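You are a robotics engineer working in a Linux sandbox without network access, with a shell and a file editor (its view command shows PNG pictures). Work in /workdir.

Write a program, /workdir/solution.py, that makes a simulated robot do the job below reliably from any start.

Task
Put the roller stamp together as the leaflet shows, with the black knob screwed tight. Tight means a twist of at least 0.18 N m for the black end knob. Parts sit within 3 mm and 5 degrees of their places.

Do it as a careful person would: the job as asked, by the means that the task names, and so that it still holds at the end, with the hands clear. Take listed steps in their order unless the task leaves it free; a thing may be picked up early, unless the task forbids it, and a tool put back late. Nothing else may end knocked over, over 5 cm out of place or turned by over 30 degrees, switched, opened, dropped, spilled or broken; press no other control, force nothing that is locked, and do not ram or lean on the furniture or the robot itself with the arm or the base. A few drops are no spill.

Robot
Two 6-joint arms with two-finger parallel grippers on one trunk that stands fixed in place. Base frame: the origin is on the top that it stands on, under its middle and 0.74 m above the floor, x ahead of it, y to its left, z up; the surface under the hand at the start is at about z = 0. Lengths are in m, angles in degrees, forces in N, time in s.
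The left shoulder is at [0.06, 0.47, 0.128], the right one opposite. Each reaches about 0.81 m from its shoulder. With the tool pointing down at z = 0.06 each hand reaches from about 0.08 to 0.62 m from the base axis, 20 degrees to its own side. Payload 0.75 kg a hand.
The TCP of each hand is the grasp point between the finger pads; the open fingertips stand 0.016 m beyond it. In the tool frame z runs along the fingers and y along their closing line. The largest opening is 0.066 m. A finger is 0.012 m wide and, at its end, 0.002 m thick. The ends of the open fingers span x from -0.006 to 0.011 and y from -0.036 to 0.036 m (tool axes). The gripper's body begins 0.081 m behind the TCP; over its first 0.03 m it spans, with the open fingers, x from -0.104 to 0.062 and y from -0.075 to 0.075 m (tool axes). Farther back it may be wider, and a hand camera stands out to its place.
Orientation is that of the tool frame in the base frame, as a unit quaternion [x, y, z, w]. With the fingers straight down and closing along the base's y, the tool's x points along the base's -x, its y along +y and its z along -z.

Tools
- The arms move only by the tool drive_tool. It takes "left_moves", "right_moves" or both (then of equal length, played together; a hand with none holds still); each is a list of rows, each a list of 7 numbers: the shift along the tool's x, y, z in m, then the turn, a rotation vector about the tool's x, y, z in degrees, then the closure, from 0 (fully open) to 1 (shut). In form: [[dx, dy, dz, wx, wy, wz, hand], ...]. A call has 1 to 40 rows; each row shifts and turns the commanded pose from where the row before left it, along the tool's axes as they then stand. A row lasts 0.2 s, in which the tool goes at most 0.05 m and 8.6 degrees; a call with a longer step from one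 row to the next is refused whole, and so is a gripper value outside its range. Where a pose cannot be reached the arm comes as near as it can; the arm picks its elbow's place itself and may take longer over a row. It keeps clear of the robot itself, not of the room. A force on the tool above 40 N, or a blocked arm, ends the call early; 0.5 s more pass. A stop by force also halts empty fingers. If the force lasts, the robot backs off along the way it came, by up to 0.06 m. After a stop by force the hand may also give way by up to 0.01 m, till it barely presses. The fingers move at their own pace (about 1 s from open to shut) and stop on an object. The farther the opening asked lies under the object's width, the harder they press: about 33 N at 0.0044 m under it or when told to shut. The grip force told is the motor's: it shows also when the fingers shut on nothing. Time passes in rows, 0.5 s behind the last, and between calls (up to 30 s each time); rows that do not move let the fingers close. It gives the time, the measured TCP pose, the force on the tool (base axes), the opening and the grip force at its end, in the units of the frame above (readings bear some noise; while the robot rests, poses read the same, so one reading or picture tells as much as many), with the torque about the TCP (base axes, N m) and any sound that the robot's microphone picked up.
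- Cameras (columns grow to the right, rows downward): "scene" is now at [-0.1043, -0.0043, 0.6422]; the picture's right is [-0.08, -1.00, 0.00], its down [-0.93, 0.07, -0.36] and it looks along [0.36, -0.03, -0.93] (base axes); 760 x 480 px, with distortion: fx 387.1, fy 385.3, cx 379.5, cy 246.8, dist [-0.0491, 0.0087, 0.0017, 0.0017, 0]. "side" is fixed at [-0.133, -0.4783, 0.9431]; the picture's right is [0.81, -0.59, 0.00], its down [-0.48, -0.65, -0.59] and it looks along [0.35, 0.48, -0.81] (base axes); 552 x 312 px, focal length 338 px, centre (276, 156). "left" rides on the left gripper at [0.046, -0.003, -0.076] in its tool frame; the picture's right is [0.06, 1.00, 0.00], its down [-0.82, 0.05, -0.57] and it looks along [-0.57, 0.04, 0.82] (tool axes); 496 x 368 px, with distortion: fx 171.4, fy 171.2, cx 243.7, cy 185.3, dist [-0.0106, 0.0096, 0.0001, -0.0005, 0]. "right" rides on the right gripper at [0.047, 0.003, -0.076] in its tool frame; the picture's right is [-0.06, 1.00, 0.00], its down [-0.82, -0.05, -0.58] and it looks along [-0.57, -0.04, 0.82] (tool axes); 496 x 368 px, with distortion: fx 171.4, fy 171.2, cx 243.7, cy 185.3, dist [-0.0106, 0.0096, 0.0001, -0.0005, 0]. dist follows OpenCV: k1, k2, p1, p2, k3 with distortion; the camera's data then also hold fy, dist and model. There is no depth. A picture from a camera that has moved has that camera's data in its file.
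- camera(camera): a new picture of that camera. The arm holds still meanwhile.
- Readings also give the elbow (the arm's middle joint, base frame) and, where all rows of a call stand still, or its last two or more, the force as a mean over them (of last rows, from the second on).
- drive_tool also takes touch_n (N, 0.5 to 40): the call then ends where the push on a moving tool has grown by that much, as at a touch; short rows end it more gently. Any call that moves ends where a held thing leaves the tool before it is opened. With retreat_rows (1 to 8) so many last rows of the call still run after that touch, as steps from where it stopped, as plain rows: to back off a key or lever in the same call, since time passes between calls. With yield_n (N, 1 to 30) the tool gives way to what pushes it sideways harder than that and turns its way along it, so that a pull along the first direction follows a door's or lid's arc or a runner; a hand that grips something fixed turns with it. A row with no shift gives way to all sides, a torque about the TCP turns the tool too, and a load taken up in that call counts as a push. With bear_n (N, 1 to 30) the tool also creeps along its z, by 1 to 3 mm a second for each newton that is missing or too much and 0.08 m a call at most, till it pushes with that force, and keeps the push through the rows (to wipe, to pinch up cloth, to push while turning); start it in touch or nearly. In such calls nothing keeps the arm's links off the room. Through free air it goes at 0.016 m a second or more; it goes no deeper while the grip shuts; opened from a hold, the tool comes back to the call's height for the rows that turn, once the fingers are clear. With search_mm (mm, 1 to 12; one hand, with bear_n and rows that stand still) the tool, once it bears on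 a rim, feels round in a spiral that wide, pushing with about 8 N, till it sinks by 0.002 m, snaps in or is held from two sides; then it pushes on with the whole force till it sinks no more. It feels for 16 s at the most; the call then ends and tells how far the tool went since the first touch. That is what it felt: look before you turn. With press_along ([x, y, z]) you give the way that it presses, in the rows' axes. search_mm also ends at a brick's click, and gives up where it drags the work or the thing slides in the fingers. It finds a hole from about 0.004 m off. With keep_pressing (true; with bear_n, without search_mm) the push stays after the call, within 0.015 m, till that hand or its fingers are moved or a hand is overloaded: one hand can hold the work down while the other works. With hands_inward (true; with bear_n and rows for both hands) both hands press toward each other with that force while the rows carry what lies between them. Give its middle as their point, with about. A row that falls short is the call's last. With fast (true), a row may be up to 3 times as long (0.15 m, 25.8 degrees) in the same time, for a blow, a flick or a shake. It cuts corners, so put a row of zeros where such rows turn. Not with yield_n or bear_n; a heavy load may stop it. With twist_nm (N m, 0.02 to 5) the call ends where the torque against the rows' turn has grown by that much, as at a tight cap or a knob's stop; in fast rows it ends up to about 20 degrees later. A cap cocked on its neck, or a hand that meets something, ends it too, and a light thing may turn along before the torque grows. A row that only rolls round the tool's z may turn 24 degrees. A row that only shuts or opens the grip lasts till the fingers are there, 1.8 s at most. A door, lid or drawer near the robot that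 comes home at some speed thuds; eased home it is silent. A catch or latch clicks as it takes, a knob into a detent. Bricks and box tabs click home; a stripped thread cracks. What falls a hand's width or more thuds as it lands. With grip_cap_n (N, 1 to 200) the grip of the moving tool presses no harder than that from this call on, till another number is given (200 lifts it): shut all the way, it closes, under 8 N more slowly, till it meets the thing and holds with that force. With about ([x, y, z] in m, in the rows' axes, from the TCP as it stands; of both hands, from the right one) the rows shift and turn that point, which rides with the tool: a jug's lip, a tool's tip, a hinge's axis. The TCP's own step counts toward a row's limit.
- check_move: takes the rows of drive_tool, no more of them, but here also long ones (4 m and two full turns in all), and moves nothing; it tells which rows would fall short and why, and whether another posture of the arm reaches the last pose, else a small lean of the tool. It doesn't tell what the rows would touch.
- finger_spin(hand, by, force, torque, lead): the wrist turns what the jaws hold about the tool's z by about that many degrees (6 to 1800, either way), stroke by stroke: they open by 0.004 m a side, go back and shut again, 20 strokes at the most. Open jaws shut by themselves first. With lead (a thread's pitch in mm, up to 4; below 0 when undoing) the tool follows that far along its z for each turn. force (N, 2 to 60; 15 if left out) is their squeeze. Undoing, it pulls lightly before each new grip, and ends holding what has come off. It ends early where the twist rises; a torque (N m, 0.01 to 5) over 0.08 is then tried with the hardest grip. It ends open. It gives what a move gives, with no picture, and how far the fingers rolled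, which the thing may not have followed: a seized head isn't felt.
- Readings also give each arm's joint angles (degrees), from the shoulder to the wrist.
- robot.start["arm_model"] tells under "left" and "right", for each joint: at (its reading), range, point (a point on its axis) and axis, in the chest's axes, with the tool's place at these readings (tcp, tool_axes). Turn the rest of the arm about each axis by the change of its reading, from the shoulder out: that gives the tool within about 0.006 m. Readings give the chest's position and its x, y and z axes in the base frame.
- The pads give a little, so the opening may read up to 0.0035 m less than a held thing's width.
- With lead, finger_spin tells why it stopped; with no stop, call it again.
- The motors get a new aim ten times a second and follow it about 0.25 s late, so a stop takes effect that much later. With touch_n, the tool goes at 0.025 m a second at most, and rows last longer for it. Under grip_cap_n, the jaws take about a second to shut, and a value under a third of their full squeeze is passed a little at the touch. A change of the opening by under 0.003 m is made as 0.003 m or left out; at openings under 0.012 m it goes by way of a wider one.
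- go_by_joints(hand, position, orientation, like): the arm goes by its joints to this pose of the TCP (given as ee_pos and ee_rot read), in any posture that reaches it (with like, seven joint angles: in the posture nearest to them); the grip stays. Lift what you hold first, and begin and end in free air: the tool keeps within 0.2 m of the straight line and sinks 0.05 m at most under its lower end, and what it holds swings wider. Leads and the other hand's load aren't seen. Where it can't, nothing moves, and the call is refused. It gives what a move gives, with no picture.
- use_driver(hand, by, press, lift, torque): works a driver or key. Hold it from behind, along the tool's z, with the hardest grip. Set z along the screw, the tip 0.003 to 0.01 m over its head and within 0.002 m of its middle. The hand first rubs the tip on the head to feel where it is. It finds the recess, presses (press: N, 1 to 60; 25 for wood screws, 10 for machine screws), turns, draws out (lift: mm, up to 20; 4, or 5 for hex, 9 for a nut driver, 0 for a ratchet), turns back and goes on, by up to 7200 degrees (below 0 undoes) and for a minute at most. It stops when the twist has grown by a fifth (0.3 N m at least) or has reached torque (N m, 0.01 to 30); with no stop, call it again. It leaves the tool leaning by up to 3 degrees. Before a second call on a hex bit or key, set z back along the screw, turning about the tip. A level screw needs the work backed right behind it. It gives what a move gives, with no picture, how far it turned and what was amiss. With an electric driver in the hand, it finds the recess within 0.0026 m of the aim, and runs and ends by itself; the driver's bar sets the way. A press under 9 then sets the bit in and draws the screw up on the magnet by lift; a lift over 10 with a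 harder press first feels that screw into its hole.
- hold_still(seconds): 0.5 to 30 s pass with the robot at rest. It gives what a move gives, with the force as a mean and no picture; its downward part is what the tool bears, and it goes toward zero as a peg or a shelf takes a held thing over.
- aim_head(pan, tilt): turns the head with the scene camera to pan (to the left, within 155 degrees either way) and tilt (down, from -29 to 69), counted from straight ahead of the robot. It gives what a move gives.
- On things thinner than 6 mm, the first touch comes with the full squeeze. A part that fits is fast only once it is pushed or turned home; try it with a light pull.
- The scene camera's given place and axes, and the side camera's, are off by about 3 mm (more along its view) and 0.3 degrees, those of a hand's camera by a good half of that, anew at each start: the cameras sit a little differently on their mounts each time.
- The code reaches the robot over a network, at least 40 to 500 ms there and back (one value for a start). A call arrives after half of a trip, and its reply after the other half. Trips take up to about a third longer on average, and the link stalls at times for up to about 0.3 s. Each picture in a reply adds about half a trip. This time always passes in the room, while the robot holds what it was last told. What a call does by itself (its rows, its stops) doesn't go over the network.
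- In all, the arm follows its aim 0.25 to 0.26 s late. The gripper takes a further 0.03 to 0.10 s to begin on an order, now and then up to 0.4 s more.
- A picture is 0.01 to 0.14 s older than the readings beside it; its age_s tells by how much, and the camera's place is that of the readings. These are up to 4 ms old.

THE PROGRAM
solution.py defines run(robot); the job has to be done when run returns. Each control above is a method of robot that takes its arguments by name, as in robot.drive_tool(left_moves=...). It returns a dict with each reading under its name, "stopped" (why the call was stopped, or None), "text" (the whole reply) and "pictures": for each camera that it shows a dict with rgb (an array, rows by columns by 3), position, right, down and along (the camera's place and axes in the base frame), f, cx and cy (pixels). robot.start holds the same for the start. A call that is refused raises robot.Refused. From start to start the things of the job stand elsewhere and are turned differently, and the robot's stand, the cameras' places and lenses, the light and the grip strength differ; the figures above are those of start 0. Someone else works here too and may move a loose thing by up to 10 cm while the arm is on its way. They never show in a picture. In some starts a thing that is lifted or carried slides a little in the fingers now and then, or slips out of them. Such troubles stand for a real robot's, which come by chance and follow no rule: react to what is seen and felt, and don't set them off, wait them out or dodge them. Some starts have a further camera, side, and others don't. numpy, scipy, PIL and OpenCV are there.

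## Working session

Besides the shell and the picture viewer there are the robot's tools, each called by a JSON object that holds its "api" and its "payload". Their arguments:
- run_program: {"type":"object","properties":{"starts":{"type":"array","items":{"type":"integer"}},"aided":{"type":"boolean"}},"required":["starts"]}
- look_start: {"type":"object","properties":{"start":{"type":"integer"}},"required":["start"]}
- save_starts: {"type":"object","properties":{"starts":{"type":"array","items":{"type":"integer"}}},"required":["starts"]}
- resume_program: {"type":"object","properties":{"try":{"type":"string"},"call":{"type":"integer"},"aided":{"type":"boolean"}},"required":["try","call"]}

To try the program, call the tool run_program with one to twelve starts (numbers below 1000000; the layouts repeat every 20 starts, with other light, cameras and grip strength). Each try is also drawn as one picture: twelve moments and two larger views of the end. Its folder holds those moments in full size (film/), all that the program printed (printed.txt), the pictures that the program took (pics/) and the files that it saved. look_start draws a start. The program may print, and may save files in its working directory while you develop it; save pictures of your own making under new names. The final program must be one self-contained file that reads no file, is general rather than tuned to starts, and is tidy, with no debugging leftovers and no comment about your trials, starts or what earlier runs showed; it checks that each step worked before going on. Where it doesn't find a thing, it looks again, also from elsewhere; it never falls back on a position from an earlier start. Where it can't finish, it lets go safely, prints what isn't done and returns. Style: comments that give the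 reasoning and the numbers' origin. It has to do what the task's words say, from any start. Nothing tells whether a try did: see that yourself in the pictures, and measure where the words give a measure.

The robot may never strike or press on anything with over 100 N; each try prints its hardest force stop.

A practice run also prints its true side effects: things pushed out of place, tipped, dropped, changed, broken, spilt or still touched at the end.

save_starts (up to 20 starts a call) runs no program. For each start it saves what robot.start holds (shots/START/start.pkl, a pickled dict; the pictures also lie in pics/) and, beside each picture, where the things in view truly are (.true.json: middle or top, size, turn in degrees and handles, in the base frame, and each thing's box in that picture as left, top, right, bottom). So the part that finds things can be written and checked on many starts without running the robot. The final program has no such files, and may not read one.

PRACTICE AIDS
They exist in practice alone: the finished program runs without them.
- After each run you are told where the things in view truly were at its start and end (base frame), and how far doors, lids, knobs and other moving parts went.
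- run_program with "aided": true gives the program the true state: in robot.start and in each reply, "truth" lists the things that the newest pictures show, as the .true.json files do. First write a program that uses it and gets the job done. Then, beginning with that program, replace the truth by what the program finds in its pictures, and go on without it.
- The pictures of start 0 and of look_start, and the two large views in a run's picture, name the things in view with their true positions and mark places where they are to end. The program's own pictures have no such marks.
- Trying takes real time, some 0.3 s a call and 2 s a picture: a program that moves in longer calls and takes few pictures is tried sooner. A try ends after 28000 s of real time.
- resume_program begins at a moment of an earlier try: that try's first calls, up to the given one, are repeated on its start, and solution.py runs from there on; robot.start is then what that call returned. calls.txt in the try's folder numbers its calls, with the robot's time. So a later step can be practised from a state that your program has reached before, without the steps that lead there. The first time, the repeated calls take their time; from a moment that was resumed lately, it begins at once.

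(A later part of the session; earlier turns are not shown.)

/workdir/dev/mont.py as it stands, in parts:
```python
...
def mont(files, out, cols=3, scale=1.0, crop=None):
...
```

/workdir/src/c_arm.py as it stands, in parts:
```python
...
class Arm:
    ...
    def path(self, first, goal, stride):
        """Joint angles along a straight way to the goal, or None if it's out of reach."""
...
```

```bash
cd /workdir; cut -c1-200 runs/008_start1/printed.txt | sed -e 's/tau \[[^]]*\]//' | sed -n 7,95p
```

```text
hold cmd [0. 0. 0. 0. 0. 0.] q [-0.05 -0.17 -0.18 -0.25 -0.01 -0.02] lag [0.05 0.17 0.18 0.25 0.01 0.02]  p [1.47 0.51 2.12]
hold cmd [0. 0. 0. 0. 0. 0.] q [-0.03 -0.16 -0.25 -0.24 -0.03 -0.01] lag [0.03 0.16 0.25 0.24 0.03 0.01]  p [1.46 0.96 2.41]
hold cmd [0. 0. 0. 0. 0. 0.] q [-0.04 -0.17 -0.31 -0.24  0.01 -0.01] lag [ 0.04  0.17  0.31  0.24 -0.01  0.01]  p [1.57 1.08 2.7 ]
step cmd [0.12 0.12 0.12 0.12 0.12 0.12] q [-0.03 -0.19 -0.32 -0.13  0.08  0.  ] lag [0.15 0.31 0.44 0.25 0.04 0.12]  p [1.08 1.08 2.91]
step cmd [0.24 0.24 0.24 0.24 0.24 0.24] q [-0.03 -0.21 -0.33 -0.09  0.01 -0.  ] lag [0.27 0.45 0.57 0.33 0.23 0.24]  p [1.08 1.39 3.09]
step cmd [0.36 0.36 0.36 0.36 0.36 0.36] q [-0.04 -0.19 -0.3  -0.1   0.19  0.03] lag [0.4  0.55 0.66 0.46 0.17 0.33]  p [0.89 0.6  2.81]
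step cmd [0.48 0.48 0.48 0.48 0.48 0.48] q [-0.05 -0.22 -0.27  0.28  0.24 -0.02] lag [0.53 0.7  0.75 0.2  0.24 0.5 ]  p [-0.32  0.73  2.88]
step cmd [0.6 0.6 0.6 0.6 0.6 0.6] q [ 0.01 -0.21 -0.27  0.36  0.72  0.12] lag [ 0.59  0.81  0.87  0.24 -0.12  0.48]  p [-1.62 -0.57  2.8 ]
step cmd [0.72 0.72 0.72 0.72 0.72 0.72] q [ 0.08 -0.11 -0.28  0.48  0.83  0.13] lag [ 0.64  0.83  1.    0.24 -0.11  0.59]  p [-2.5  -0.59  2.19]
step cmd [0.84 0.84 0.84 0.84 0.84 0.84] q [ 0.28 -0.1  -0.25  0.56  0.82  0.27] lag [0.56 0.94 1.09 0.28 0.02 0.57]  p [-4.11 -0.16  1.91]
step cmd [0.96 0.96 0.96 0.96 0.96 0.96] q [ 0.42  0.09 -0.19  0.59  1.02  0.43] lag [ 0.54  0.87  1.15  0.37 -0.06  0.53]  p [-5.47 -0.7   0.39]
step cmd [1.08 1.08 1.08 1.08 1.08 1.08] q [ 0.64  0.15 -0.1   0.57  0.98  0.64] lag [0.44 0.93 1.18 0.51 0.1  0.44]  p [-6.92 -0.52 -0.48]
step cmd [1.2 1.2 1.2 1.2 1.2 1.2] q [0.78 0.26 0.01 0.58 1.09 0.82] lag [0.42 0.94 1.19 0.62 0.11 0.38]  p [-8.21 -1.12 -1.78]
step cmd [1.32 1.32 1.32 1.32 1.32 1.32] q [0.85 0.53 0.12 0.95 1.61 1.11] lag [ 0.47  0.79  1.2   0.37 -0.29  0.21]  p [-10.62  -2.79  -4.09]
step cmd [1.44 1.44 1.44 1.44 1.44 1.44] q [0.89 0.51 0.16 1.11 1.63 1.11] lag [ 0.55  0.93  1.28  0.33 -0.19  0.33]  p [-11.49  -2.77  -4.19]
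step cmd [1.56 1.56 1.56 1.56 1.56 1.56] q [1.05 0.63 0.23 1.12 1.83 1.23] lag [ 0.51  0.93  1.33  0.44 -0.27  0.33]  p [-12.91  -3.4   -5.3 ]
step cmd [1.68 1.68 1.68 1.68 1.68 1.68] q [1.2  0.66 0.62 1.17 1.67 1.28] lag [0.48 1.02 1.06 0.51 0.01 0.4 ]  p [-14.51  -4.41  -7.36]
step cmd [1.8 1.8 1.8 1.8 1.8 1.8] q [1.44 0.94 0.63 1.27 1.9  1.51] lag [ 0.36  0.86  1.17  0.53 -0.1   0.29]  p [-16.72  -4.69  -9.28]
step cmd [1.92 1.92 1.92 1.92 1.92 1.92] q [1.45 0.95 0.94 1.39 1.83 1.53] lag [0.47 0.97 0.98 0.53 0.09 0.39]  p [-17.61  -5.8  -10.79]
step cmd [2.04 2.04 2.04 2.04 2.04 2.04] q [1.64 1.14 0.98 1.43 2.2  1.69] lag [ 0.4   0.9   1.06  0.61 -0.16  0.35]  p [-19.44  -6.83 -12.2 ]
step cmd [2.16 2.16 2.16 2.16 2.16 2.16] q [1.65 1.14 1.13 1.65 2.13 1.73] lag [0.51 1.02 1.03 0.51 0.03 0.43]  p [-20.41  -7.1  -12.9 ]
hold cmd [2.16 2.16 2.16 2.16 2.16 2.16] q [1.66 1.14 1.21 1.67 2.12 1.67] lag [0.5  1.02 0.95 0.49 0.04 0.49]  p [-20.63  -7.41 -13.3 ]
step cmd [2.04 2.04 2.04 2.04 2.04 2.04] q [1.68 1.19 1.23 1.64 2.13 1.68] lag [ 0.36  0.85  0.81  0.4  -0.09  0.36]  p [-20.71  -7.58 -13.71]
step cmd [1.92 1.92 1.92 1.92 1.92 1.92] q [1.68 1.22 1.2  1.64 2.18 1.68] lag [ 0.24  0.7   0.72  0.28 -0.26  0.24]  p [-20.72  -7.6  -13.78]
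step cmd [1.8 1.8 1.8 1.8 1.8 1.8] q [1.69 1.22 1.19 1.5  1.69 1.7 ] lag [0.11 0.58 0.61 0.3  0.11 0.1 ]  p [-19.81  -6.02 -13.8 ]
step cmd [1.68 1.68 1.68 1.68 1.68 1.68] q [1.68 1.2  1.19 1.5  1.7  1.7 ] lag [-0.    0.48  0.49  0.18 -0.02 -0.02]  p [-19.71  -6.1  -13.7 ]
step cmd [1.56 1.56 1.56 1.56 1.56 1.56] q [1.61 1.2  1.09 1.32 1.78 1.69] lag [-0.05  0.36  0.47  0.24 -0.22 -0.13]  p [-18.6   -6.21 -13.2 ]
step cmd [1.44 1.44 1.44 1.44 1.44 1.44] q [1.36 1.16 1.09 1.26 1.53 1.48] lag [ 0.08  0.28  0.35  0.18 -0.09 -0.04]  p [-16.53  -5.99 -13.03]
step cmd [1.32 1.32 1.32 1.32 1.32 1.32] q [1.19 1.14 1.03 1.28 1.52 1.22] lag [ 0.13  0.18  0.29  0.04 -0.2   0.1 ]  p [-15.4   -6.   -12.59]
step cmd [1.2 1.2 1.2 1.2 1.2 1.2] q [1.15 1.15 0.96 0.99 1.43 1.22] lag [ 0.05  0.05  0.24  0.21 -0.23 -0.02]  p [-14.01  -5.78 -12.38]
step cmd [1.08 1.08 1.08 1.08 1.08 1.08] q [1.17 1.09 0.83 0.93 0.92 1.23] lag [-0.09 -0.01  0.25  0.15  0.16 -0.15]  p [-13.09  -3.48 -11.41]
step cmd [0.96 0.96 0.96 0.96 0.96 0.96] q [1.   1.07 0.63 0.94 1.1  1.13] lag [-0.04 -0.11  0.33  0.02 -0.14 -0.17]  p [-11.89  -3.42 -10.28]
step cmd [0.84 0.84 0.84 0.84 0.84 0.84] q [0.97 1.08 0.5  0.67 1.08 1.09] lag [-0.13 -0.24  0.34  0.17 -0.24 -0.25]  p [-10.63  -3.13  -9.77]
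step cmd [0.72 0.72 0.72 0.72 0.72 0.72] q [0.78 0.8  0.47 0.58 0.8  1.  ] lag [-0.06 -0.08  0.25  0.14 -0.08 -0.28]  p [-8.71 -2.52 -7.81]
step cmd [0.6 0.6 0.6 0.6 0.6 0.6] q [0.72 0.72 0.21 0.37 0.9  0.94] lag [-0.12 -0.12  0.39  0.23 -0.3  -0.34]  p [-7.32 -1.9  -5.9 ]
step cmd [0.48 0.48 0.48 0.48 0.48 0.48] q [0.62 0.56 0.16 0.28 0.41 0.91] lag [-0.14 -0.08  0.32  0.2   0.07 -0.43]  p [-5.72 -0.38 -4.67]
step cmd [0.36 0.36 0.36 0.36 0.36 0.36] q [0.47 0.49 0.07 0.29 0.51 0.8 ] lag [-0.11 -0.13  0.29  0.07 -0.15 -0.44]  p [-4.72 -0.61 -3.72]
step cmd [0.24 0.24 0.24 0.24 0.24 0.24] q [ 0.36  0.29 -0.1   0.06  0.3   0.48] lag [-0.12 -0.05  0.34  0.18 -0.06 -0.24]  p [-2.72  0.42 -1.5 ]
step cmd [0.12 0.12 0.12 0.12 0.12 0.12] q [ 0.15  0.25 -0.19 -0.22  0.28  0.42] lag [-0.03 -0.13  0.31  0.34 -0.16 -0.3 ]  p [-0.32  0.09 -0.78]
step cmd [0. 0. 0. 0. 0. 0.] q [ 0.1   0.14 -0.43 -0.23  0.04  0.41] lag [-0.1  -0.14  0.43  0.23 -0.04 -0.41]  p [0.76 1.91 1.16]
hold cmd [0. 0. 0. 0. 0. 0.] q [ 0.09  0.1  -0.47 -0.22 -0.06  0.4 ] lag [-0.09 -0.1   0.47  0.22  0.06 -0.4 ]  p [1.   2.41 1.69]
step cmd [0.12 0.12 0.12 0.12 0.12 0.12] q [ 0.07  0.04 -0.46 -0.11  0.13  0.38] lag [ 0.05  0.08  0.58  0.23 -0.01 -0.26]  p [0.58 1.8  2.  ]
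step cmd [0.24 0.24 0.24 0.24 0.24 0.24] q [ 0.07  0.07 -0.48 -0.08 -0.03  0.32] lag [ 0.17  0.17  0.72  0.32  0.27 -0.08]  p [0.69 2.48 1.94]
step cmd [0.36 0.36 0.36 0.36 0.36 0.36] q [ 0.07  0.02 -0.45 -0.1   0.15  0.31] lag [0.29 0.34 0.81 0.46 0.21 0.05]  p [0.5  1.72 2.1 ]
step cmd [0.48 0.48 0.48 0.48 0.48 0.48] q [ 0.07  0.05 -0.46  0.28  0.39  0.33] lag [0.41 0.43 0.94 0.2  0.09 0.15]  p [-1.    1.41  1.93]
step cmd [0.6 0.6 0.6 0.6 0.6 0.6] q [ 0.15  0.05 -0.44  0.19  0.63  0.5 ] lag [ 0.45  0.55  1.04  0.41 -0.03  0.1 ]  p [-1.52  0.62  1.82]
step cmd [0.72 0.72 0.72 0.72 0.72 0.72] q [ 0.21  0.04 -0.42  0.32  0.8   0.63] lag [ 0.51  0.68  1.14  0.4  -0.08  0.09]  p [-2.6   0.26  1.8 ]
step cmd [0.84 0.84 0.84 0.84 0.84 0.84] q [ 0.4   0.03 -0.09  0.39  0.71  0.7 ] lag [0.44 0.81 0.93 0.45 0.13 0.14]  p [-4.51 -0.51  0.2 ]
step cmd [0.96 0.96 0.96 0.96 0.96 0.96] q [ 0.43  0.02 -0.03  0.57  0.78  0.81] lag [0.53 0.94 0.99 0.39 0.18 0.15]  p [-5.43 -0.72  0.01]
step cmd [1.08 1.08 1.08 1.08 1.08 1.08] q [0.57 0.12 0.06 0.61 1.15 0.92] lag [ 0.51  0.96  1.02  0.47 -0.07  0.16]  p [-7.1  -1.97 -1.1 ]
step cmd [1.2 1.2 1.2 1.2 1.2 1.2] q [0.7  0.12 0.2  0.77 1.1  1.01] lag [0.5  1.08 1.   0.43 0.1  0.19]  p [-8.6  -2.02 -1.8 ]
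step cmd [1.32 1.32 1.32 1.32 1.32 1.32] q [0.93 0.44 0.21 0.76 1.39 1.17] lag [ 0.39  0.88  1.11  0.56 -0.07  0.15]  p [-10.45  -2.5   -3.98]
step cmd [1.44 1.44 1.44 1.44 1.44 1.44] q [0.93 0.46 0.34 1.03 1.41 1.19] lag [0.51 0.98 1.1  0.41 0.03 0.25]  p [-11.54  -2.89  -4.68]
step cmd [1.56 1.56 1.56 1.56 1.56 1.56] q [1.08 0.55 0.52 1.08 1.63 1.31] lag [ 0.48  1.01  1.04  0.48 -0.07  0.25]  p [-13.29  -4.16  -6.22]
step cmd [1.68 1.68 1.68 1.68 1.68 1.68] q [1.17 0.59 0.53 1.19 1.63 1.3 ] lag [0.51 1.09 1.15 0.49 0.05 0.38]  p [-14.21  -3.87  -6.51]
step cmd [1.8 1.8 1.8 1.8 1.8 1.8] q [1.33 0.71 0.74 1.27 1.8  1.41] lag [ 0.47  1.09  1.06  0.53 -0.    0.39]  p [-16.02  -5.07  -8.29]
step cmd [1.92 1.92 1.92 1.92 1.92 1.92] q [1.48 0.88 0.92 1.27 1.93 1.5 ] lag [ 0.44  1.04  1.    0.65 -0.01  0.42]  p [-17.5   -6.08 -10.21]
step cmd [2.04 2.04 2.04 2.04 2.04 2.04] q [1.66 1.01 1.12 1.48 1.8  2.03] lag [0.38 1.03 0.92 0.56 0.24 0.01]  p [-19.5   -6.09 -12.09]
step cmd [2.16 2.16 2.16 2.16 2.16 2.16] q [1.8  1.02 1.21 1.51 2.1  2.21] lag [ 0.36  1.14  0.95  0.65  0.06 -0.05]  p [-21.    -7.21 -12.49]
hold cmd [2.16 2.16 2.16 2.16 2.16 2.16] q [1.81 1.07 1.25 1.59 2.15 2.2 ] lag [ 0.35  1.09  0.91  0.57  0.01 -0.04]  p [-21.48  -7.46 -13.01]
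jump cmd [0.56 0.56 0.56 0.56 0.56 0.56] q [0.36 0.88 0.04 0.39 1.03 0.74] lag [ 0.2  -0.32  0.52  0.17 -0.47 -0.18]  p [-4.89 -2.37 -6.21]
jump cmd [2.16 2.16 2.16 2.16 2.16 2.16] q [1.3  1.37 0.62 1.59 2.3  1.23] lag [ 0.86  0.79  1.54  0.57 -0.14  0.93]  p [-17.28  -5.98 -12.  ]
jump cmd [0.56 0.56 0.56 0.56 0.56 0.56] q [0.28 1.03 0.02 0.4  0.78 0.71] lag [ 0.28 -0.47  0.54  0.16 -0.22 -0.15]  p [-4.11 -1.7  -7.18]
jump cmd [2.16 2.16 2.16 2.16 2.16 2.16] q [1.39 1.29 0.68 1.48 2.23 1.29] lag [ 0.77  0.87  1.48  0.68 -0.07  0.87]  p [-17.59  -5.94 -11.79]
jump cmd [0.56 0.56 0.56 0.56 0.56 0.56] q [0.36 0.82 0.02 0.4  0.92 0.8 ] lag [ 0.2  -0.26  0.54  0.16 -0.36 -0.24]  p [-4.81 -1.89 -5.7 ]
jump cmd [2.16 2.16 2.16 2.16 2.16 2.16] q [1.53 1.08 0.85 1.46 2.13 1.5 ] lag [0.63 1.08 1.31 0.7  0.03 0.66]  p [-18.52  -6.15 -11.2 ]
jump cmd [0.56 0.56 0.56 0.56 0.56 0.56] q [0.32 0.7  0.19 0.47 0.73 0.6 ] lag [ 0.24 -0.14  0.37  0.09 -0.17 -0.04]  p [-4.8  -2.11 -5.72]
jump cmd [2.16 2.16 2.16 2.16 2.16 2.16] q [1.75 1.17 0.82 1.67 2.33 1.92] lag [ 0.41  0.99  1.34  0.49 -0.17  0.24]  p [-20.8   -5.97 -11.61]
slow cmd [0.56 0.56 0.56 0.56 0.56 0.56] q [0.58 0.63 0.34 0.58 0.81 0.71] lag [-0.02 -0.07  0.22 -0.02 -0.25 -0.15]  p [-7.2  -2.29 -5.98]
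slow cmd [2.16 2.16 2.16 2.16 2.16 2.16] q [1.8  1.24 0.86 1.59 2.12 2.1 ] lag [0.36 0.92 1.3  0.57 0.04 0.06]  p [-20.69  -5.48 -12.28]
slow cmd [0.56 0.56 0.56 0.56 0.56 0.56] q [0.43 0.85 0.01 0.57 0.99 0.59] lag [ 0.13 -0.29  0.55 -0.01 -0.43 -0.03]  p [-5.84 -1.71 -5.88]
slow cmd [2.16 2.16 2.16 2.16 2.16 2.16] q [1.7  1.31 0.76 1.66 2.09 1.91] lag [0.46 0.85 1.4  0.5  0.07 0.25]  p [-20.11  -5.03 -12.31]
slow cmd [0.56 0.56 0.56 0.56 0.56 0.56] q [0.51 0.87 0.32 0.48 0.63 0.79] lag [ 0.05 -0.31  0.24  0.08 -0.07 -0.23]  p [-6.19 -1.97 -7.51]
slow cmd [2.16 2.16 2.16 2.16 2.16 2.16] q [1.61 1.05 1.12 1.51 1.97 2.01] lag [0.55 1.11 1.04 0.65 0.19 0.15]  p [-19.49  -6.71 -12.27]
slow cmd [0.56 0.56 0.56 0.56 0.56 0.56] q [0.51 0.87 0.2  0.47 0.76 0.85] lag [ 0.05 -0.31  0.36  0.09 -0.2  -0.29]  p [-6.13 -1.82 -6.96]
slow cmd [2.16 2.16 2.16 2.16 2.16 2.16] q [1.66 1.13 0.94 1.6  2.01 1.8 ] lag [0.5  1.03 1.22 0.56 0.15 0.36]  p [-19.81  -5.78 -11.98]
time: 119.8
left_ee_pos: [0.395, 0.4689, 0.2251]
left_ee_rot: [0.001, 1.0, 0.002, -0.011]
left_ft_force: [-0.5, -0.2, -0.1]
left_torque: [-0.01, 0.0, 0.0]
left_gripper_width: 0.0659
left_gripper_force: 0.1
left_joint angles: [0.3, -3.8, 0.0, 95.0, -0.2, 90.0, 0.2]
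left_elbow: [0.099, 0.4699, 0.4309]
right_ee_pos: [0.1812, -0.1049, 0.1089]
right_ee_rot: [0.645, 0.763, -0.036, 0.0]
right_ft_force: [0.7, 0.7, 2.9]
right_torque: [0.07, -0.09, 0.11]
```

```bash
cd /workdir; cat > dev/kf.py <<'E'
import pickle,numpy as np,sys
np.set_printoptions(precision=3, suppress=True, linewidth=220)
D=np.pi/180
L,_=pickle.load(open(sys.argv[1]+'/log.pkl','rb'))
L=[l for l in L if l['side']=='left'][:int(sys.argv[2])]
def run(qc0,qc1,qp,r):
    x=np.c_[np.zeros(6),[0.25,0.55,0.38,0.15,0.1,0.25]];P=np.tile(np.diag([0.5**2,0.15**2]),(6,1,1));E=[];S=[];PL=[]
    for l in L:
        s=l['lead']/l['play'];lag=(l['cmd']-l['q'])/D
        size=np.abs(l['q']-l['first']).max()/D
        P[:,0,0]+=qc0**2+min(qc1*size,0.5)**2;P[:,1,1]+=qp**2
        H=np.c_[np.ones(6),s];e=lag-(H*x).sum(1)
        PH=np.einsum('jab,jb->ja',P,H);K=PH/((H*PH).sum(1)+r*r)[:,None]
        x+=K*e[:,None];P-=K[:,:,None]*PH[:,None,:]
        E.append(e);S.append(size);PL.append(x[:,1].copy())
    E=np.array(E);S=np.array(S)
    return np.sqrt((E[S<2]**2).mean(0)),np.sqrt((E[(S>2)&(S<10)]**2).mean(0)),np.sqrt((E[S>10]**2).mean(0)),x[:,1]
for a in [(0.03,0.02,0.01,0.12),(0.06,0.02,0.01,0.12),(0.1,0.02,0.01,0.12),(0.06,0.01,0.02,0.12),(0.06,0.03,0.0,0.12),(0.2,0.03,0.02,0.12)]: print(a,*run(*a))
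E
python dev/kf.py runs/010_start1 56;  python dev/kf.py runs/010_start1 300
```

```text
(0.03, 0.02, 0.01, 0.12) [0.083 0.241 0.187 0.151 0.141 0.231] [0.311 0.319 0.169 0.284 0.17  0.38 ] [0.23  0.365 0.321 0.437 0.288 0.334] [0.287 0.426 0.351 0.114 0.082 0.257]
(0.06, 0.02, 0.01, 0.12) [0.08  0.231 0.168 0.147 0.136 0.225] [0.318 0.309 0.151 0.269 0.148 0.382] [0.231 0.362 0.314 0.438 0.289 0.334] [0.275 0.441 0.379 0.123 0.068 0.271]
(0.1, 0.02, 0.01, 0.12) [0.078 0.226 0.156 0.146 0.133 0.222] [0.325 0.315 0.133 0.264 0.13  0.383] [0.233 0.36  0.31  0.44  0.29  0.339] [0.27  0.438 0.391 0.123 0.059 0.276]
(0.06, 0.01, 0.02, 0.12) [0.081 0.237 0.171 0.151 0.135 0.224] [0.322 0.277 0.14  0.281 0.167 0.379] [0.227 0.35  0.326 0.437 0.283 0.338] [0.304 0.447 0.37  0.109 0.086 0.254]
(0.06, 0.03, 0.0, 0.12) [0.081 0.231 0.166 0.144 0.137 0.228] [0.314 0.331 0.157 0.261 0.137 0.383] [0.236 0.369 0.311 0.44  0.291 0.334] [0.259 0.426 0.375 0.125 0.048 0.276]
(0.2, 0.03, 0.02, 0.12) [0.078 0.224 0.144 0.154 0.132 0.227] [0.335 0.323 0.127 0.263 0.122 0.376] [0.241 0.358 0.311 0.447 0.296 0.351] [0.277 0.455 0.396 0.114 0.061 0.276]
(0.03, 0.02, 0.01, 0.12) [0.083 0.316 0.209 0.289 0.236 0.149] [0.176 0.72  0.282 0.425 0.268 0.264] [0.275 0.447 0.374 0.452 0.331 0.31 ] [0.27  0.44  0.504 0.16  0.237 0.231]
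(0.06, 0.02, 0.01, 0.12) [0.079 0.286 0.204 0.258 0.227 0.147] [0.187 0.795 0.318 0.543 0.352 0.27 ] [0.275 0.446 0.374 0.456 0.334 0.31 ] [0.27  0.439 0.488 0.197 0.223 0.226]
(0.1, 0.02, 0.01, 0.12) [0.076 0.268 0.202 0.232 0.219 0.147] [0.195 0.851 0.349 0.617 0.422 0.278] [0.276 0.441 0.375 0.461 0.335 0.314] [0.27  0.443 0.47  0.238 0.21  0.219]
(0.06, 0.01, 0.02, 0.12) [0.082 0.301 0.206 0.265 0.233 0.147] [0.19  0.79  0.317 0.537 0.332 0.276] [0.269 0.46  0.377 0.454 0.348 0.314] [0.29  0.395 0.601 0.138 0.321 0.233]
(0.06, 0.03, 0.0, 0.12) [0.078 0.276 0.202 0.245 0.221 0.147] [0.184 0.835 0.328 0.565 0.398 0.269] [0.279 0.406 0.379 0.451 0.324 0.31 ] [0.259 0.586 0.373 0.184 0.107 0.235]
(0.2, 0.03, 0.02, 0.12) [0.076 0.261 0.206 0.212 0.219 0.151] [0.204 0.908 0.383 0.674 0.493 0.293] [0.28  0.465 0.371 0.475 0.342 0.326] [0.29  0.402 0.491 0.223 0.231 0.201]
```

```bash
cd /workdir; ls runs/010_start1/pics | head -100 | tr '\n' ' '; cat dev/mont.py; grep -n "===\|before\|after\|  to" runs/010_start1/printed.txt | head -60
```

```text
000_left.json 000_left.png 000_right.json 000_right.png 000_scene.json 000_scene.png 000_side.json 000_side.png 004_scene.json 004_scene.png 006_left.json 006_left.png 009_left.json 009_left.png 011_left.json 011_left.png 014_left.json 014_left.png 016_left.json 016_left.png 019_left.json 019_left.png 024_left.json 024_left.png 031_left.json 031_left.png 034_left.json 034_left.png 039_left.json 039_left.png 042_left.json 042_left.png 049_left.json 049_left.png 056_left.json 056_left.png 063_left.json 063_left.png 073_left.json 073_left.png 081_left.json 081_left.png 088_left.json 088_left.png 095_left.json 095_left.png 102_left.json 102_left.png 114_left.json 114_left.png 122_left.json 122_left.png 129_left.json 129_left.png 140_left.json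 140_left.png 148_left.json 148_left.png 155_left.json 155_left.png 166_left.json 166_left.png 174_left.json 174_left.png 180_left.json 180_left.png 192_left.json 192_left.png 199_left.json 199_left.png 206_left.json 206_left.png 217_left.json 217_left.png 224_left.json 224_left.png 231_left.json 231_left.png 242_left.json 242_left.png 249_left.json 249_left.png 256_left.json 256_left.png 266_left.json 266_left.png 274_left.json 274_left.png 280_left.json 280_left.png 291_left.json 291_left.png 298_left.json 298_left.png 305_left.json 305_left.png 316_left.json 316_left.png 323_left.json 323_left.png import sys, cv2, numpy as np
def mont(files, out, cols=3, scale=1.0, crop=None):
    ims=[]
    for f in files:
        im=cv2.imread(f) if isinstance(f,str) else f
        if crop: im=im[crop[1]:crop[3],crop[0]:crop[2]]
        im=cv2.resize(im,None,fx=scale,fy=scale,interpolation=cv2.INTER_CUBIC if scale>1 else cv2.INTER_AREA)
        if isinstance(f,str): cv2.putText(im,f.split('/')[-1][:-4],(3,12),0,0.4,(255,0,255),1)
        ims.append(im)
    h=max(i.shape[0] for i in ims); w=max(i.shape[1] for i in ims)
    rows=(len(ims)+cols-1)//cols
    M=np.zeros((rows*h,cols*w,3),np.uint8)
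    for k,i in enumerate(ims): M[k//cols*h:k//cols*h+i.shape[0],k%cols*w:k%cols*w+i.shape[1]]=i
    cv2.imwrite(out,M)
if __name__=='__main__':
    import argparse
    ap=argparse.ArgumentParser(); ap.add_argument('files',nargs='+'); ap.add_argument('-o',default='/workdir/tmp/a.png'); ap.add_argument('-c',type=int,default=3); ap.add_argument('-s',type=float,default=1); ap.add_argument('--crop',type=int,nargs=4)
    a=ap.parse_args(); mont(a.files,a.o,a.c,a.s,a.crop)
37:=== offset (0, 0)
42:before [-5.38  0.89 53.21]
43:  to 58 [-5.42  0.77 49.82] [0.5, -7.1, 0.3]
44:  to 55 [-5.15  2.21 49.84] [0.6, 1.9, -2.4]
45:  to 52 [-4.22  3.62 49.49] [0.5, 0.9, -0.3]
46:  to 49 [-4.92  2.13 46.3 ] [1.0, -2.9, 1.7]
49:after [-1.21  1.21 45.57]
50:=== offset (1, 0)
55:before [-3.26  1.01 52.32]
56:  to 58 [-4.23  1.09 50.87] [0.3, -4.1, -1.6]
57:  to 55 [-2.32  1.33 49.9 ] [0.4, 2.5, -1.4]
58:  to 52 [-2.38  1.57 47.51] [0.2, -4.0, 1.0]
59:  to 49 [-3.38  0.67 45.01] [0.6, 2.0, 0.6]
62:after [-0.06 -0.16 44.75]
63:=== offset (-1, 0)
68:before [-3.5   3.11 57.74]
69:  to 58 [-3.74  3.17 57.34] [1.6, -6.0, 5.5]
70:  to 55 [-4.29  3.59 57.26] [0.5, -6.2, 10.0]
71:  to 52 [-4.4   3.78 57.32] [-0.6, -5.0, 14.6]
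72:  to 49 [-4.43  3.97 56.47] [-1.9, 2.2, 18.8]
75:after [-1.97  2.41 56.83]
76:=== offset (0, 1)
81:before [-3.51  3.28 58.87]
82:  to 58 [-3.21  3.62 58.  ] [0.7, -6.3, 6.2]
83:  to 55 [-3.89  4.06 58.16] [-0.4, -2.9, 7.0]
84:  to 52 [-4.48  5.06 57.88] [-2.7, -1.0, 19.0]
85:  to 49 [-4.82  5.58 57.65] [-2.1, -0.9, 22.0]
88:after [-1.92  3.24 58.32]
89:=== offset (0, -1)
94:before [-3.5   2.01 58.45]
95:  to 58 [-3.73  2.36 58.68] [0.4, -6.7, 7.6]
96:  to 55 [-3.94  3.04 58.79] [-1.3, -3.2, 9.4]
97:  to 52 [-4.68  3.94 58.46] [-0.9, 3.0, 17.9]
98:  to 49 [-5.19  4.58 58.19] [-0.7, -3.5, 21.7]
101:after [-2.32  2.75 58.32]
102:=== offset (2, 0)
107:before [-0.87  2.33 55.28]
108:  to 58 [-1.16  2.37 53.78] [0.1, 1.0, 0.4]
109:  to 55 [-1.1   1.46 51.69] [0.5, -2.8, 1.2]
110:  to 52 [-2.22  2.04 49.02] [0.0, -3.1, 2.6]
111:  to 49 [-1.11  2.45 47.72] [-0.9, 10.0, 1.1]
114:after [ 1.19  0.73 47.58]
115:=== offset (-2, 0)
120:before [-4.51  3.2  59.14]
121:  to 58 [-5.34  4.08 57.36] [0.4, -9.4, 5.7]
122:  to 55 [-5.57  4.28 57.44] [0.8, -7.2, 7.8]
123:  to 52 [-5.66  4.87 57.51] [0.9, -6.6, 11.5]
124:  to 49 [-5.55  5.26 57.4 ] [-1.7, -4.0, 20.2]
127:after [-2.5   2.99 57.34]
128:=== offset (0, 2)
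133:before [-4.11  4.6  56.62]
134:  to 58 [-4.84  5.96 56.45] [1.2, -3.9, 5.5]
135:  to 55 [-4.99  6.27 56.49] [1.3, -0.2, 6.2]
136:  to 52 [-5.01  6.45 56.52] [0.0, -6.1, 9.6]
137:  to 49 [-5.29  7.   56.16] [-1.7, 1.8, 19.5]
140:after [-3.07  4.61 55.99]
141:=== offset (0, -2)
146:before [-4.35  1.07 56.59]
147:  to 58 [-4.69  2.37 55.72] [1.6, -3.4, 4.7]
148:  to 55 [-5.15  2.73 56.  ] [1.5, -1.0, 6.2]
```

```bash
cd /workdir; cd runs/010_start1/pics; python ../../../dev/mont.py 073_left.png 081_left.png 088_left.png 095_left.png 102_left.png 114_left.png -c 3 -s 2.2 --crop 110 90 380 368
```

```text
(no output)
```

View /workdir/tmp/a.png

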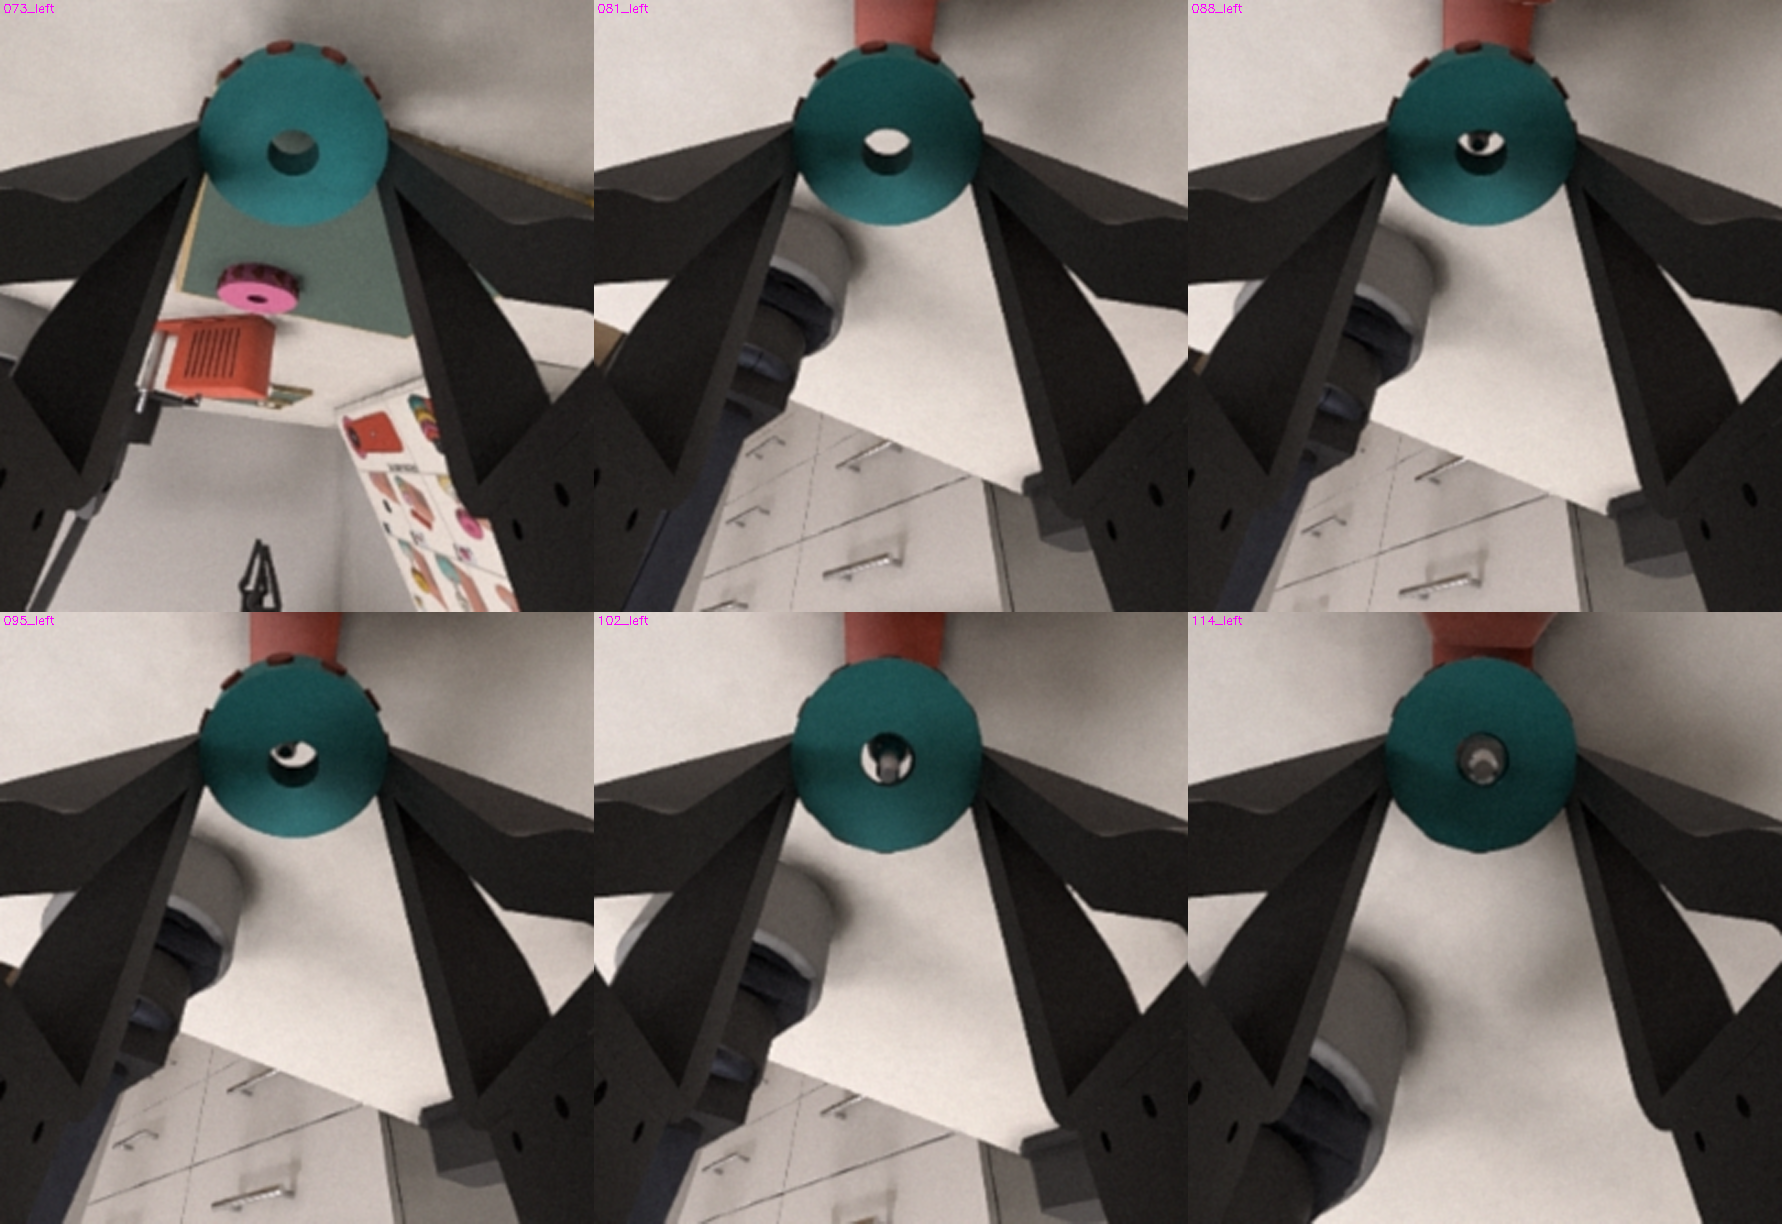

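```bash
cd /workdir; ls runs/004_start13/pics runs/005_start6/pics | tr '\n' ' '; sed -n 1,40p dev/e3.py; sed -n 1,30p dev/fitbody.py
```

```text
runs/004_start13/pics: 000_left.json 000_left.png 000_right.json 000_right.png 000_scene.json 000_scene.png 000_side.json 000_side.png 003_right.json 003_right.png 006_right.json 006_right.png 008_right.json 008_right.png 010_right.json 010_right.png 013_right.json 013_right.png 015_right.json 015_right.png 017_right.json 017_right.png 019_right.json 019_right.png 022_right.json 022_right.png 024_right.json 024_right.png 026_right.json 026_right.png 029_right.json 029_right.png 031_right.json 031_right.png 033_right.json 033_right.png 036_right.json 036_right.png 038_right.json 038_right.png 040_right.json 040_right.png 043_right.json 043_right.png 045_right.json 045_right.png 047_right.json 047_right.png 049_right.json 049_right.png 052_right.json 052_right.png 054_right.json 054_right.png 056_right.json 056_right.png 058_right.json 058_right.png 060_right.json 060_right.png 062_right.json 062_right.png 065_right.json 065_right.png 067_right.json 067_right.png 069_right.json 069_right.png 071_right.json 071_right.png 073_right.json 073_right.png 075_right.json 075_right.png 078_right.json 078_right.png 080_right.json 080_right.png 082_right.json 082_right.png 084_right.json 084_right.png 086_right.json 086_right.png 088_right.json 088_right.png 091_right.json 091_right.png 093_right.json 093_right.png 095_right.json 095_right.png 097_right.json 097_right.png 099_right.json 099_right.png 102_right.json 102_right.png 104_right.json 104_right.png 106_right.json 106_right.png 108_right.json 108_right.png 110_right.json 110_right.png 112_right.json 112_right.png 115_right.json 115_right.png 117_right.json 117_right.png 119_right.json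 119_right.png 121_right.json 121_right.png 123_right.json 123_right.png 127_right.json 127_right.png 129_right.json 129_right.png 131_right.json 131_right.png 134_right.json 134_right.png 137_right.json 137_right.png 140_right.json 140_right.png 142_right.json 142_right.png 144_right.json 144_right.png 148_right.json 148_right.png 150_right.json 150_right.png 152_right.json 152_right.png 155_right.json 155_right.png 158_right.json 158_right.png 161_right.json 161_right.png 163_right.json 163_right.png 165_right.json 165_right.png 172_left.json 172_left.png 174_left.json 174_left.png 176_left.json 176_left.png 178_left.json 178_left.png 181_left.json 181_left.png 183_left.json 183_left.png 185_left.json 185_left.png 187_left.json 187_left.png 190_left.json 190_left.png 192_left.json 192_left.png 194_left.json 194_left.png 196_left.json 196_left.png 199_left.json 199_left.png 201_left.json 201_left.png 203_left.json 203_left.png 205_left.json 205_left.png 207_left.json 207_left.png 210_left.json 210_left.png 212_left.json 212_left.png 214_left.json 214_left.png 216_left.json 216_left.png 218_left.json 218_left.png 220_left.json 220_left.png 222_left.json 222_left.png 225_left.json 225_left.png 227_left.json 227_left.png 229_left.json 229_left.png 231_left.json 231_left.png 233_left.json 233_left.png 235_left.json 235_left.png 237_left.json 237_left.png 239_left.json 239_left.png 241_left.json 241_left.png 244_left.json 244_left.png 246_left.json 246_left.png 248_left.json 248_left.png 250_left.json 250_left.png 252_left.json 252_left.png 254_left.json 254_left.png 256_left.json 256_left.png 258_left.json 258_left.png 260_left.json 260_left.png 263_left.json 263_left.png 265_left.json 265_left.png 267_left.json 267_left.png 269_left.json 269_left.png 271_left.json 271_left.png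 273_left.json 273_left.png 275_left.json 275_left.png 277_left.json 277_left.png 279_left.json 279_left.png 281_left.json 281_left.png 284_left.json 284_left.png 286_left.json 286_left.png 288_left.json 288_left.png 291_left.json 291_left.png 293_left.json 293_left.png 295_left.json 295_left.png 298_left.json 298_left.png 301_left.json 301_left.png 303_left.json 303_left.png 305_left.json 305_left.png 307_left.json 307_left.png 311_left.json 311_left.png 313_left.json 313_left.png 315_left.json 315_left.png 317_left.json 317_left.png  runs/005_start6/pics: 000_left.json 000_left.png 000_right.json 000_right.png 000_scene.json 000_scene.png 000_side.json 000_side.png 004_left.json 004_left.png 006_left.json 006_left.png 008_left.json 008_left.png 011_left.json 011_left.png 013_left.json 013_left.png 016_left.json 016_left.png 018_left.json 018_left.png 020_left.json 020_left.png 023_left.json 023_left.png 024_left.json 024_left.png 026_left.json 026_left.png 029_left.json 029_left.png 035_left.json 035_left.png 036_left.json 036_left.png 038_left.json 038_left.png 039_left.json 039_left.png 041_left.json 041_left.png 043_left.json 043_left.png 046_left.json 046_left.png 048_left.json 048_left.png 052_left.json 052_left.png 054_left.json 054_left.png 057_left.json 057_left.png 059_left.json 059_left.png 061_left.json 061_left.png 064_left.json 064_left.png 067_left.json 067_left.png 070_left.json 070_left.png 072_left.json 072_left.png 076_left.json 076_left.png 078_left.json 078_left.png 081_left.json 081_left.png 087_right.json 087_right.png 089_right.json 089_right.png 092_right.json 092_right.png 094_right.json 094_right.png 096_right.json 096_right.png 099_right.json 099_right.png 101_right.json 101_right.png 103_right.json 103_right.png 106_right.json 106_right.png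 108_right.json 108_right.png 111_right.json 111_right.png 113_right.json 113_right.png 116_right.json 116_right.png 126_right.json 126_right.png 128_right.json 128_right.png 130_right.json 130_right.png 132_right.json 132_right.png 135_right.json 135_right.png 137_right.json 137_right.png 139_right.json 139_right.png 141_right.json 141_right.png 145_right.json 145_right.png 147_right.json 147_right.png 149_right.json 149_right.png 152_right.json 152_right.png 154_right.json 154_right.png 156_right.json 156_right.png 160_right.json 160_right.png 162_right.json 162_right.png 164_right.json 164_right.png 168_right.json 168_right.png 170_right.json 170_right.png 172_right.json 172_right.png 175_right.json 175_right.png 178_right.json 178_right.png 180_right.json 180_right.png def run(robot):
    log=[]
    T={}
    for t in robot.start['truth']: T.setdefault(t['name'],[]).append(t)
    b=np.array(T['roller stamp body'][0]['centre']); yaw=T['roller stamp body'][0]['yaw']
    u=np.array([np.cos(np.radians(yaw)),np.sin(np.radians(yaw)),0])
    ax=b+0.046*u
    rng=np.random.default_rng(1)
    arms={}
    for side in ['left','right']:
        a=arms[side]=Arm(robot,side)
        sg=1 if side=='right' else -1
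        def go(p,R,**k): return a.move(pose(R,p),**k)
        def snap(tag):
            r=robot.camera(camera=side)
            log.append((tag,side,r['pictures'][side],{k:v for k,v in a.last.items() if k not in('pictures','text','truth')}))
        def view(tag,t,yw,lean,dist,ang=15):
            R=down(yw,lean)
            d=np.array([-np.sin(np.radians(ang)),0,np.cos(np.radians(ang))])
            p=t-R@(np.array([0.046,0,-0.076])+dist*d)
            if go(p,R): snap(tag)
        go([0.2,-0.15*sg,0.2],down(45*sg))
        top=b+[0,0,0.015]
        for yw,lean in ((0,0),(50,0),(100,0),(150,0),(120,-20),(80,-30),(40,-30),(0,-30),(0,10),(120,10)):
            view('body',top,yw*sg,lean,0.15,10)
        for yw in (140,70,0):
            go([ax[0],ax[1],0.10],down(yw*sg)); snap('body')
        go([ax[0],ax[1],0.11],down(70*sg))
        for i in range(14):
            go(np.array([ax[0],ax[1],0.11])+rng.normal(size=3)*0.003,down(70*sg)@rotmat(rng.normal(size=3)*0.01))
            if i>5: snap('step')
        go([0.2,-0.15*sg,0.16],down(45*sg))
        names=['black end knob','side plate','white spacer'] if side=='right' else ['teal dot wheel','yellow star wheel','pink heart wheel']
        c=np.array(T['spacer board' if side=='right' else 'wheel board'][0]['centre'])
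        for yw in (0,50,100):
            view('board',c,yw*sg,0,0.24,12)
        for n in names:
            for t in T[n]:
                c=np.array(t['centre'])
                go([c[0],c[1],0.1],down(20*sg)); snap(n)
import pickle,sys
sys.path.insert(0,'dev')
from vis0 import *
from mont import mont
from scipy.optimize import least_squares
from scipy.optimize._numdiff import approx_derivative
from scipy.sparse import lil_matrix
np.set_printoptions(precision=2, suppress=True, linewidth=160)
run=sys.argv[1]; cx,cy,yaw=map(float,sys.argv[2:5]); gam=float(sys.argv[5])
log,moves,st=pickle.load(open(run+'/log.pkl','rb'))
L=[l for l in log if l[0]=='body']
if 'start13' in run: L=L[:34]
G=dict(xf=-34,wb=18,H=57,rb=9,rf=4,wt=18,ht=3,xe=19,rt=16.5,xp=-56.5,rp=2.5,hp=63,ra=5,ha=57,rs=2.5,hs=72)
names=list(G);g0=np.array(list(G.values()),float)
def shape(g):
    xf,wb,H,rb,rf,wt,ht,xe,rt,xp,rp,hp,ra,ha,rs,hs=g/1000; xb=xe-0.130;bv=0.001
    blk=prism([(xf-rf,wb-rf,rf,0,90),(xb+rb,wb-rb,rb,90,180),(xb+rb,rb-wb,rb,180,270),(xf-rf,rf-wb,rf,270,360)],ht-0.001,H,bv)
    tng=prism([(xe-rt,wt-rt,rt,0,90),(xb+rb,wt-rb,rb,90,180),(xb+rb,rb-wt,rb,180,270),(xe-rt,rt-wt,rt,270,360)],0,ht,bv)
    return [blk,tng,prism([(xp,0,rp,0,360)],H,hp,0.0003),prism([(0,0,ra,0,360)],ht,ha,0.0003),prism([(0,0,rs,0,360)],ha,hs,0.0005)]
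Rz=Rot.from_euler('z',yaw,degrees=True).as_matrix()
B=pose(Rz,np.array([cx,cy,0])+0.047*Rz[:,0])
V=[View(l[2]) for l in L]
for v in V:
    w=np.median(v.rgb[:150].reshape(-1,3),0); im=v.rgb/w
    v.sat=np.clip((im[...,0]-0.5*(im[...,1]+im[...,2]))/(im.mean(2)+0.05),0,0.3)
    im=im**gam
    v.key=(im[...,0]-0.5*(im[...,1]+im[...,2]))
    v.lum=im[...,1]
    v.dark=cv2.dilate(((v.rgb.max(2)<55)&(np.arange(368)[:,None]>135)).astype(np.uint8),np.ones((7,7)))
Ts=[inv(v.T)@B for v in V]
```

```bash
cd /workdir; python - <<'E'
import sys;sys.path.insert(0,'dev')
from mont import mont
F=[f'runs/004_start13/pics/{n}_right.png' for n in('003','008','013','019','026','033')]+[f'runs/005_start6/pics/{n}_left.png' for n in('004','008','013','018','024','029')]
mont(F,'tmp/a.png',4,1.6,(100,0,400,260))
E
```

```text
(no output)
```

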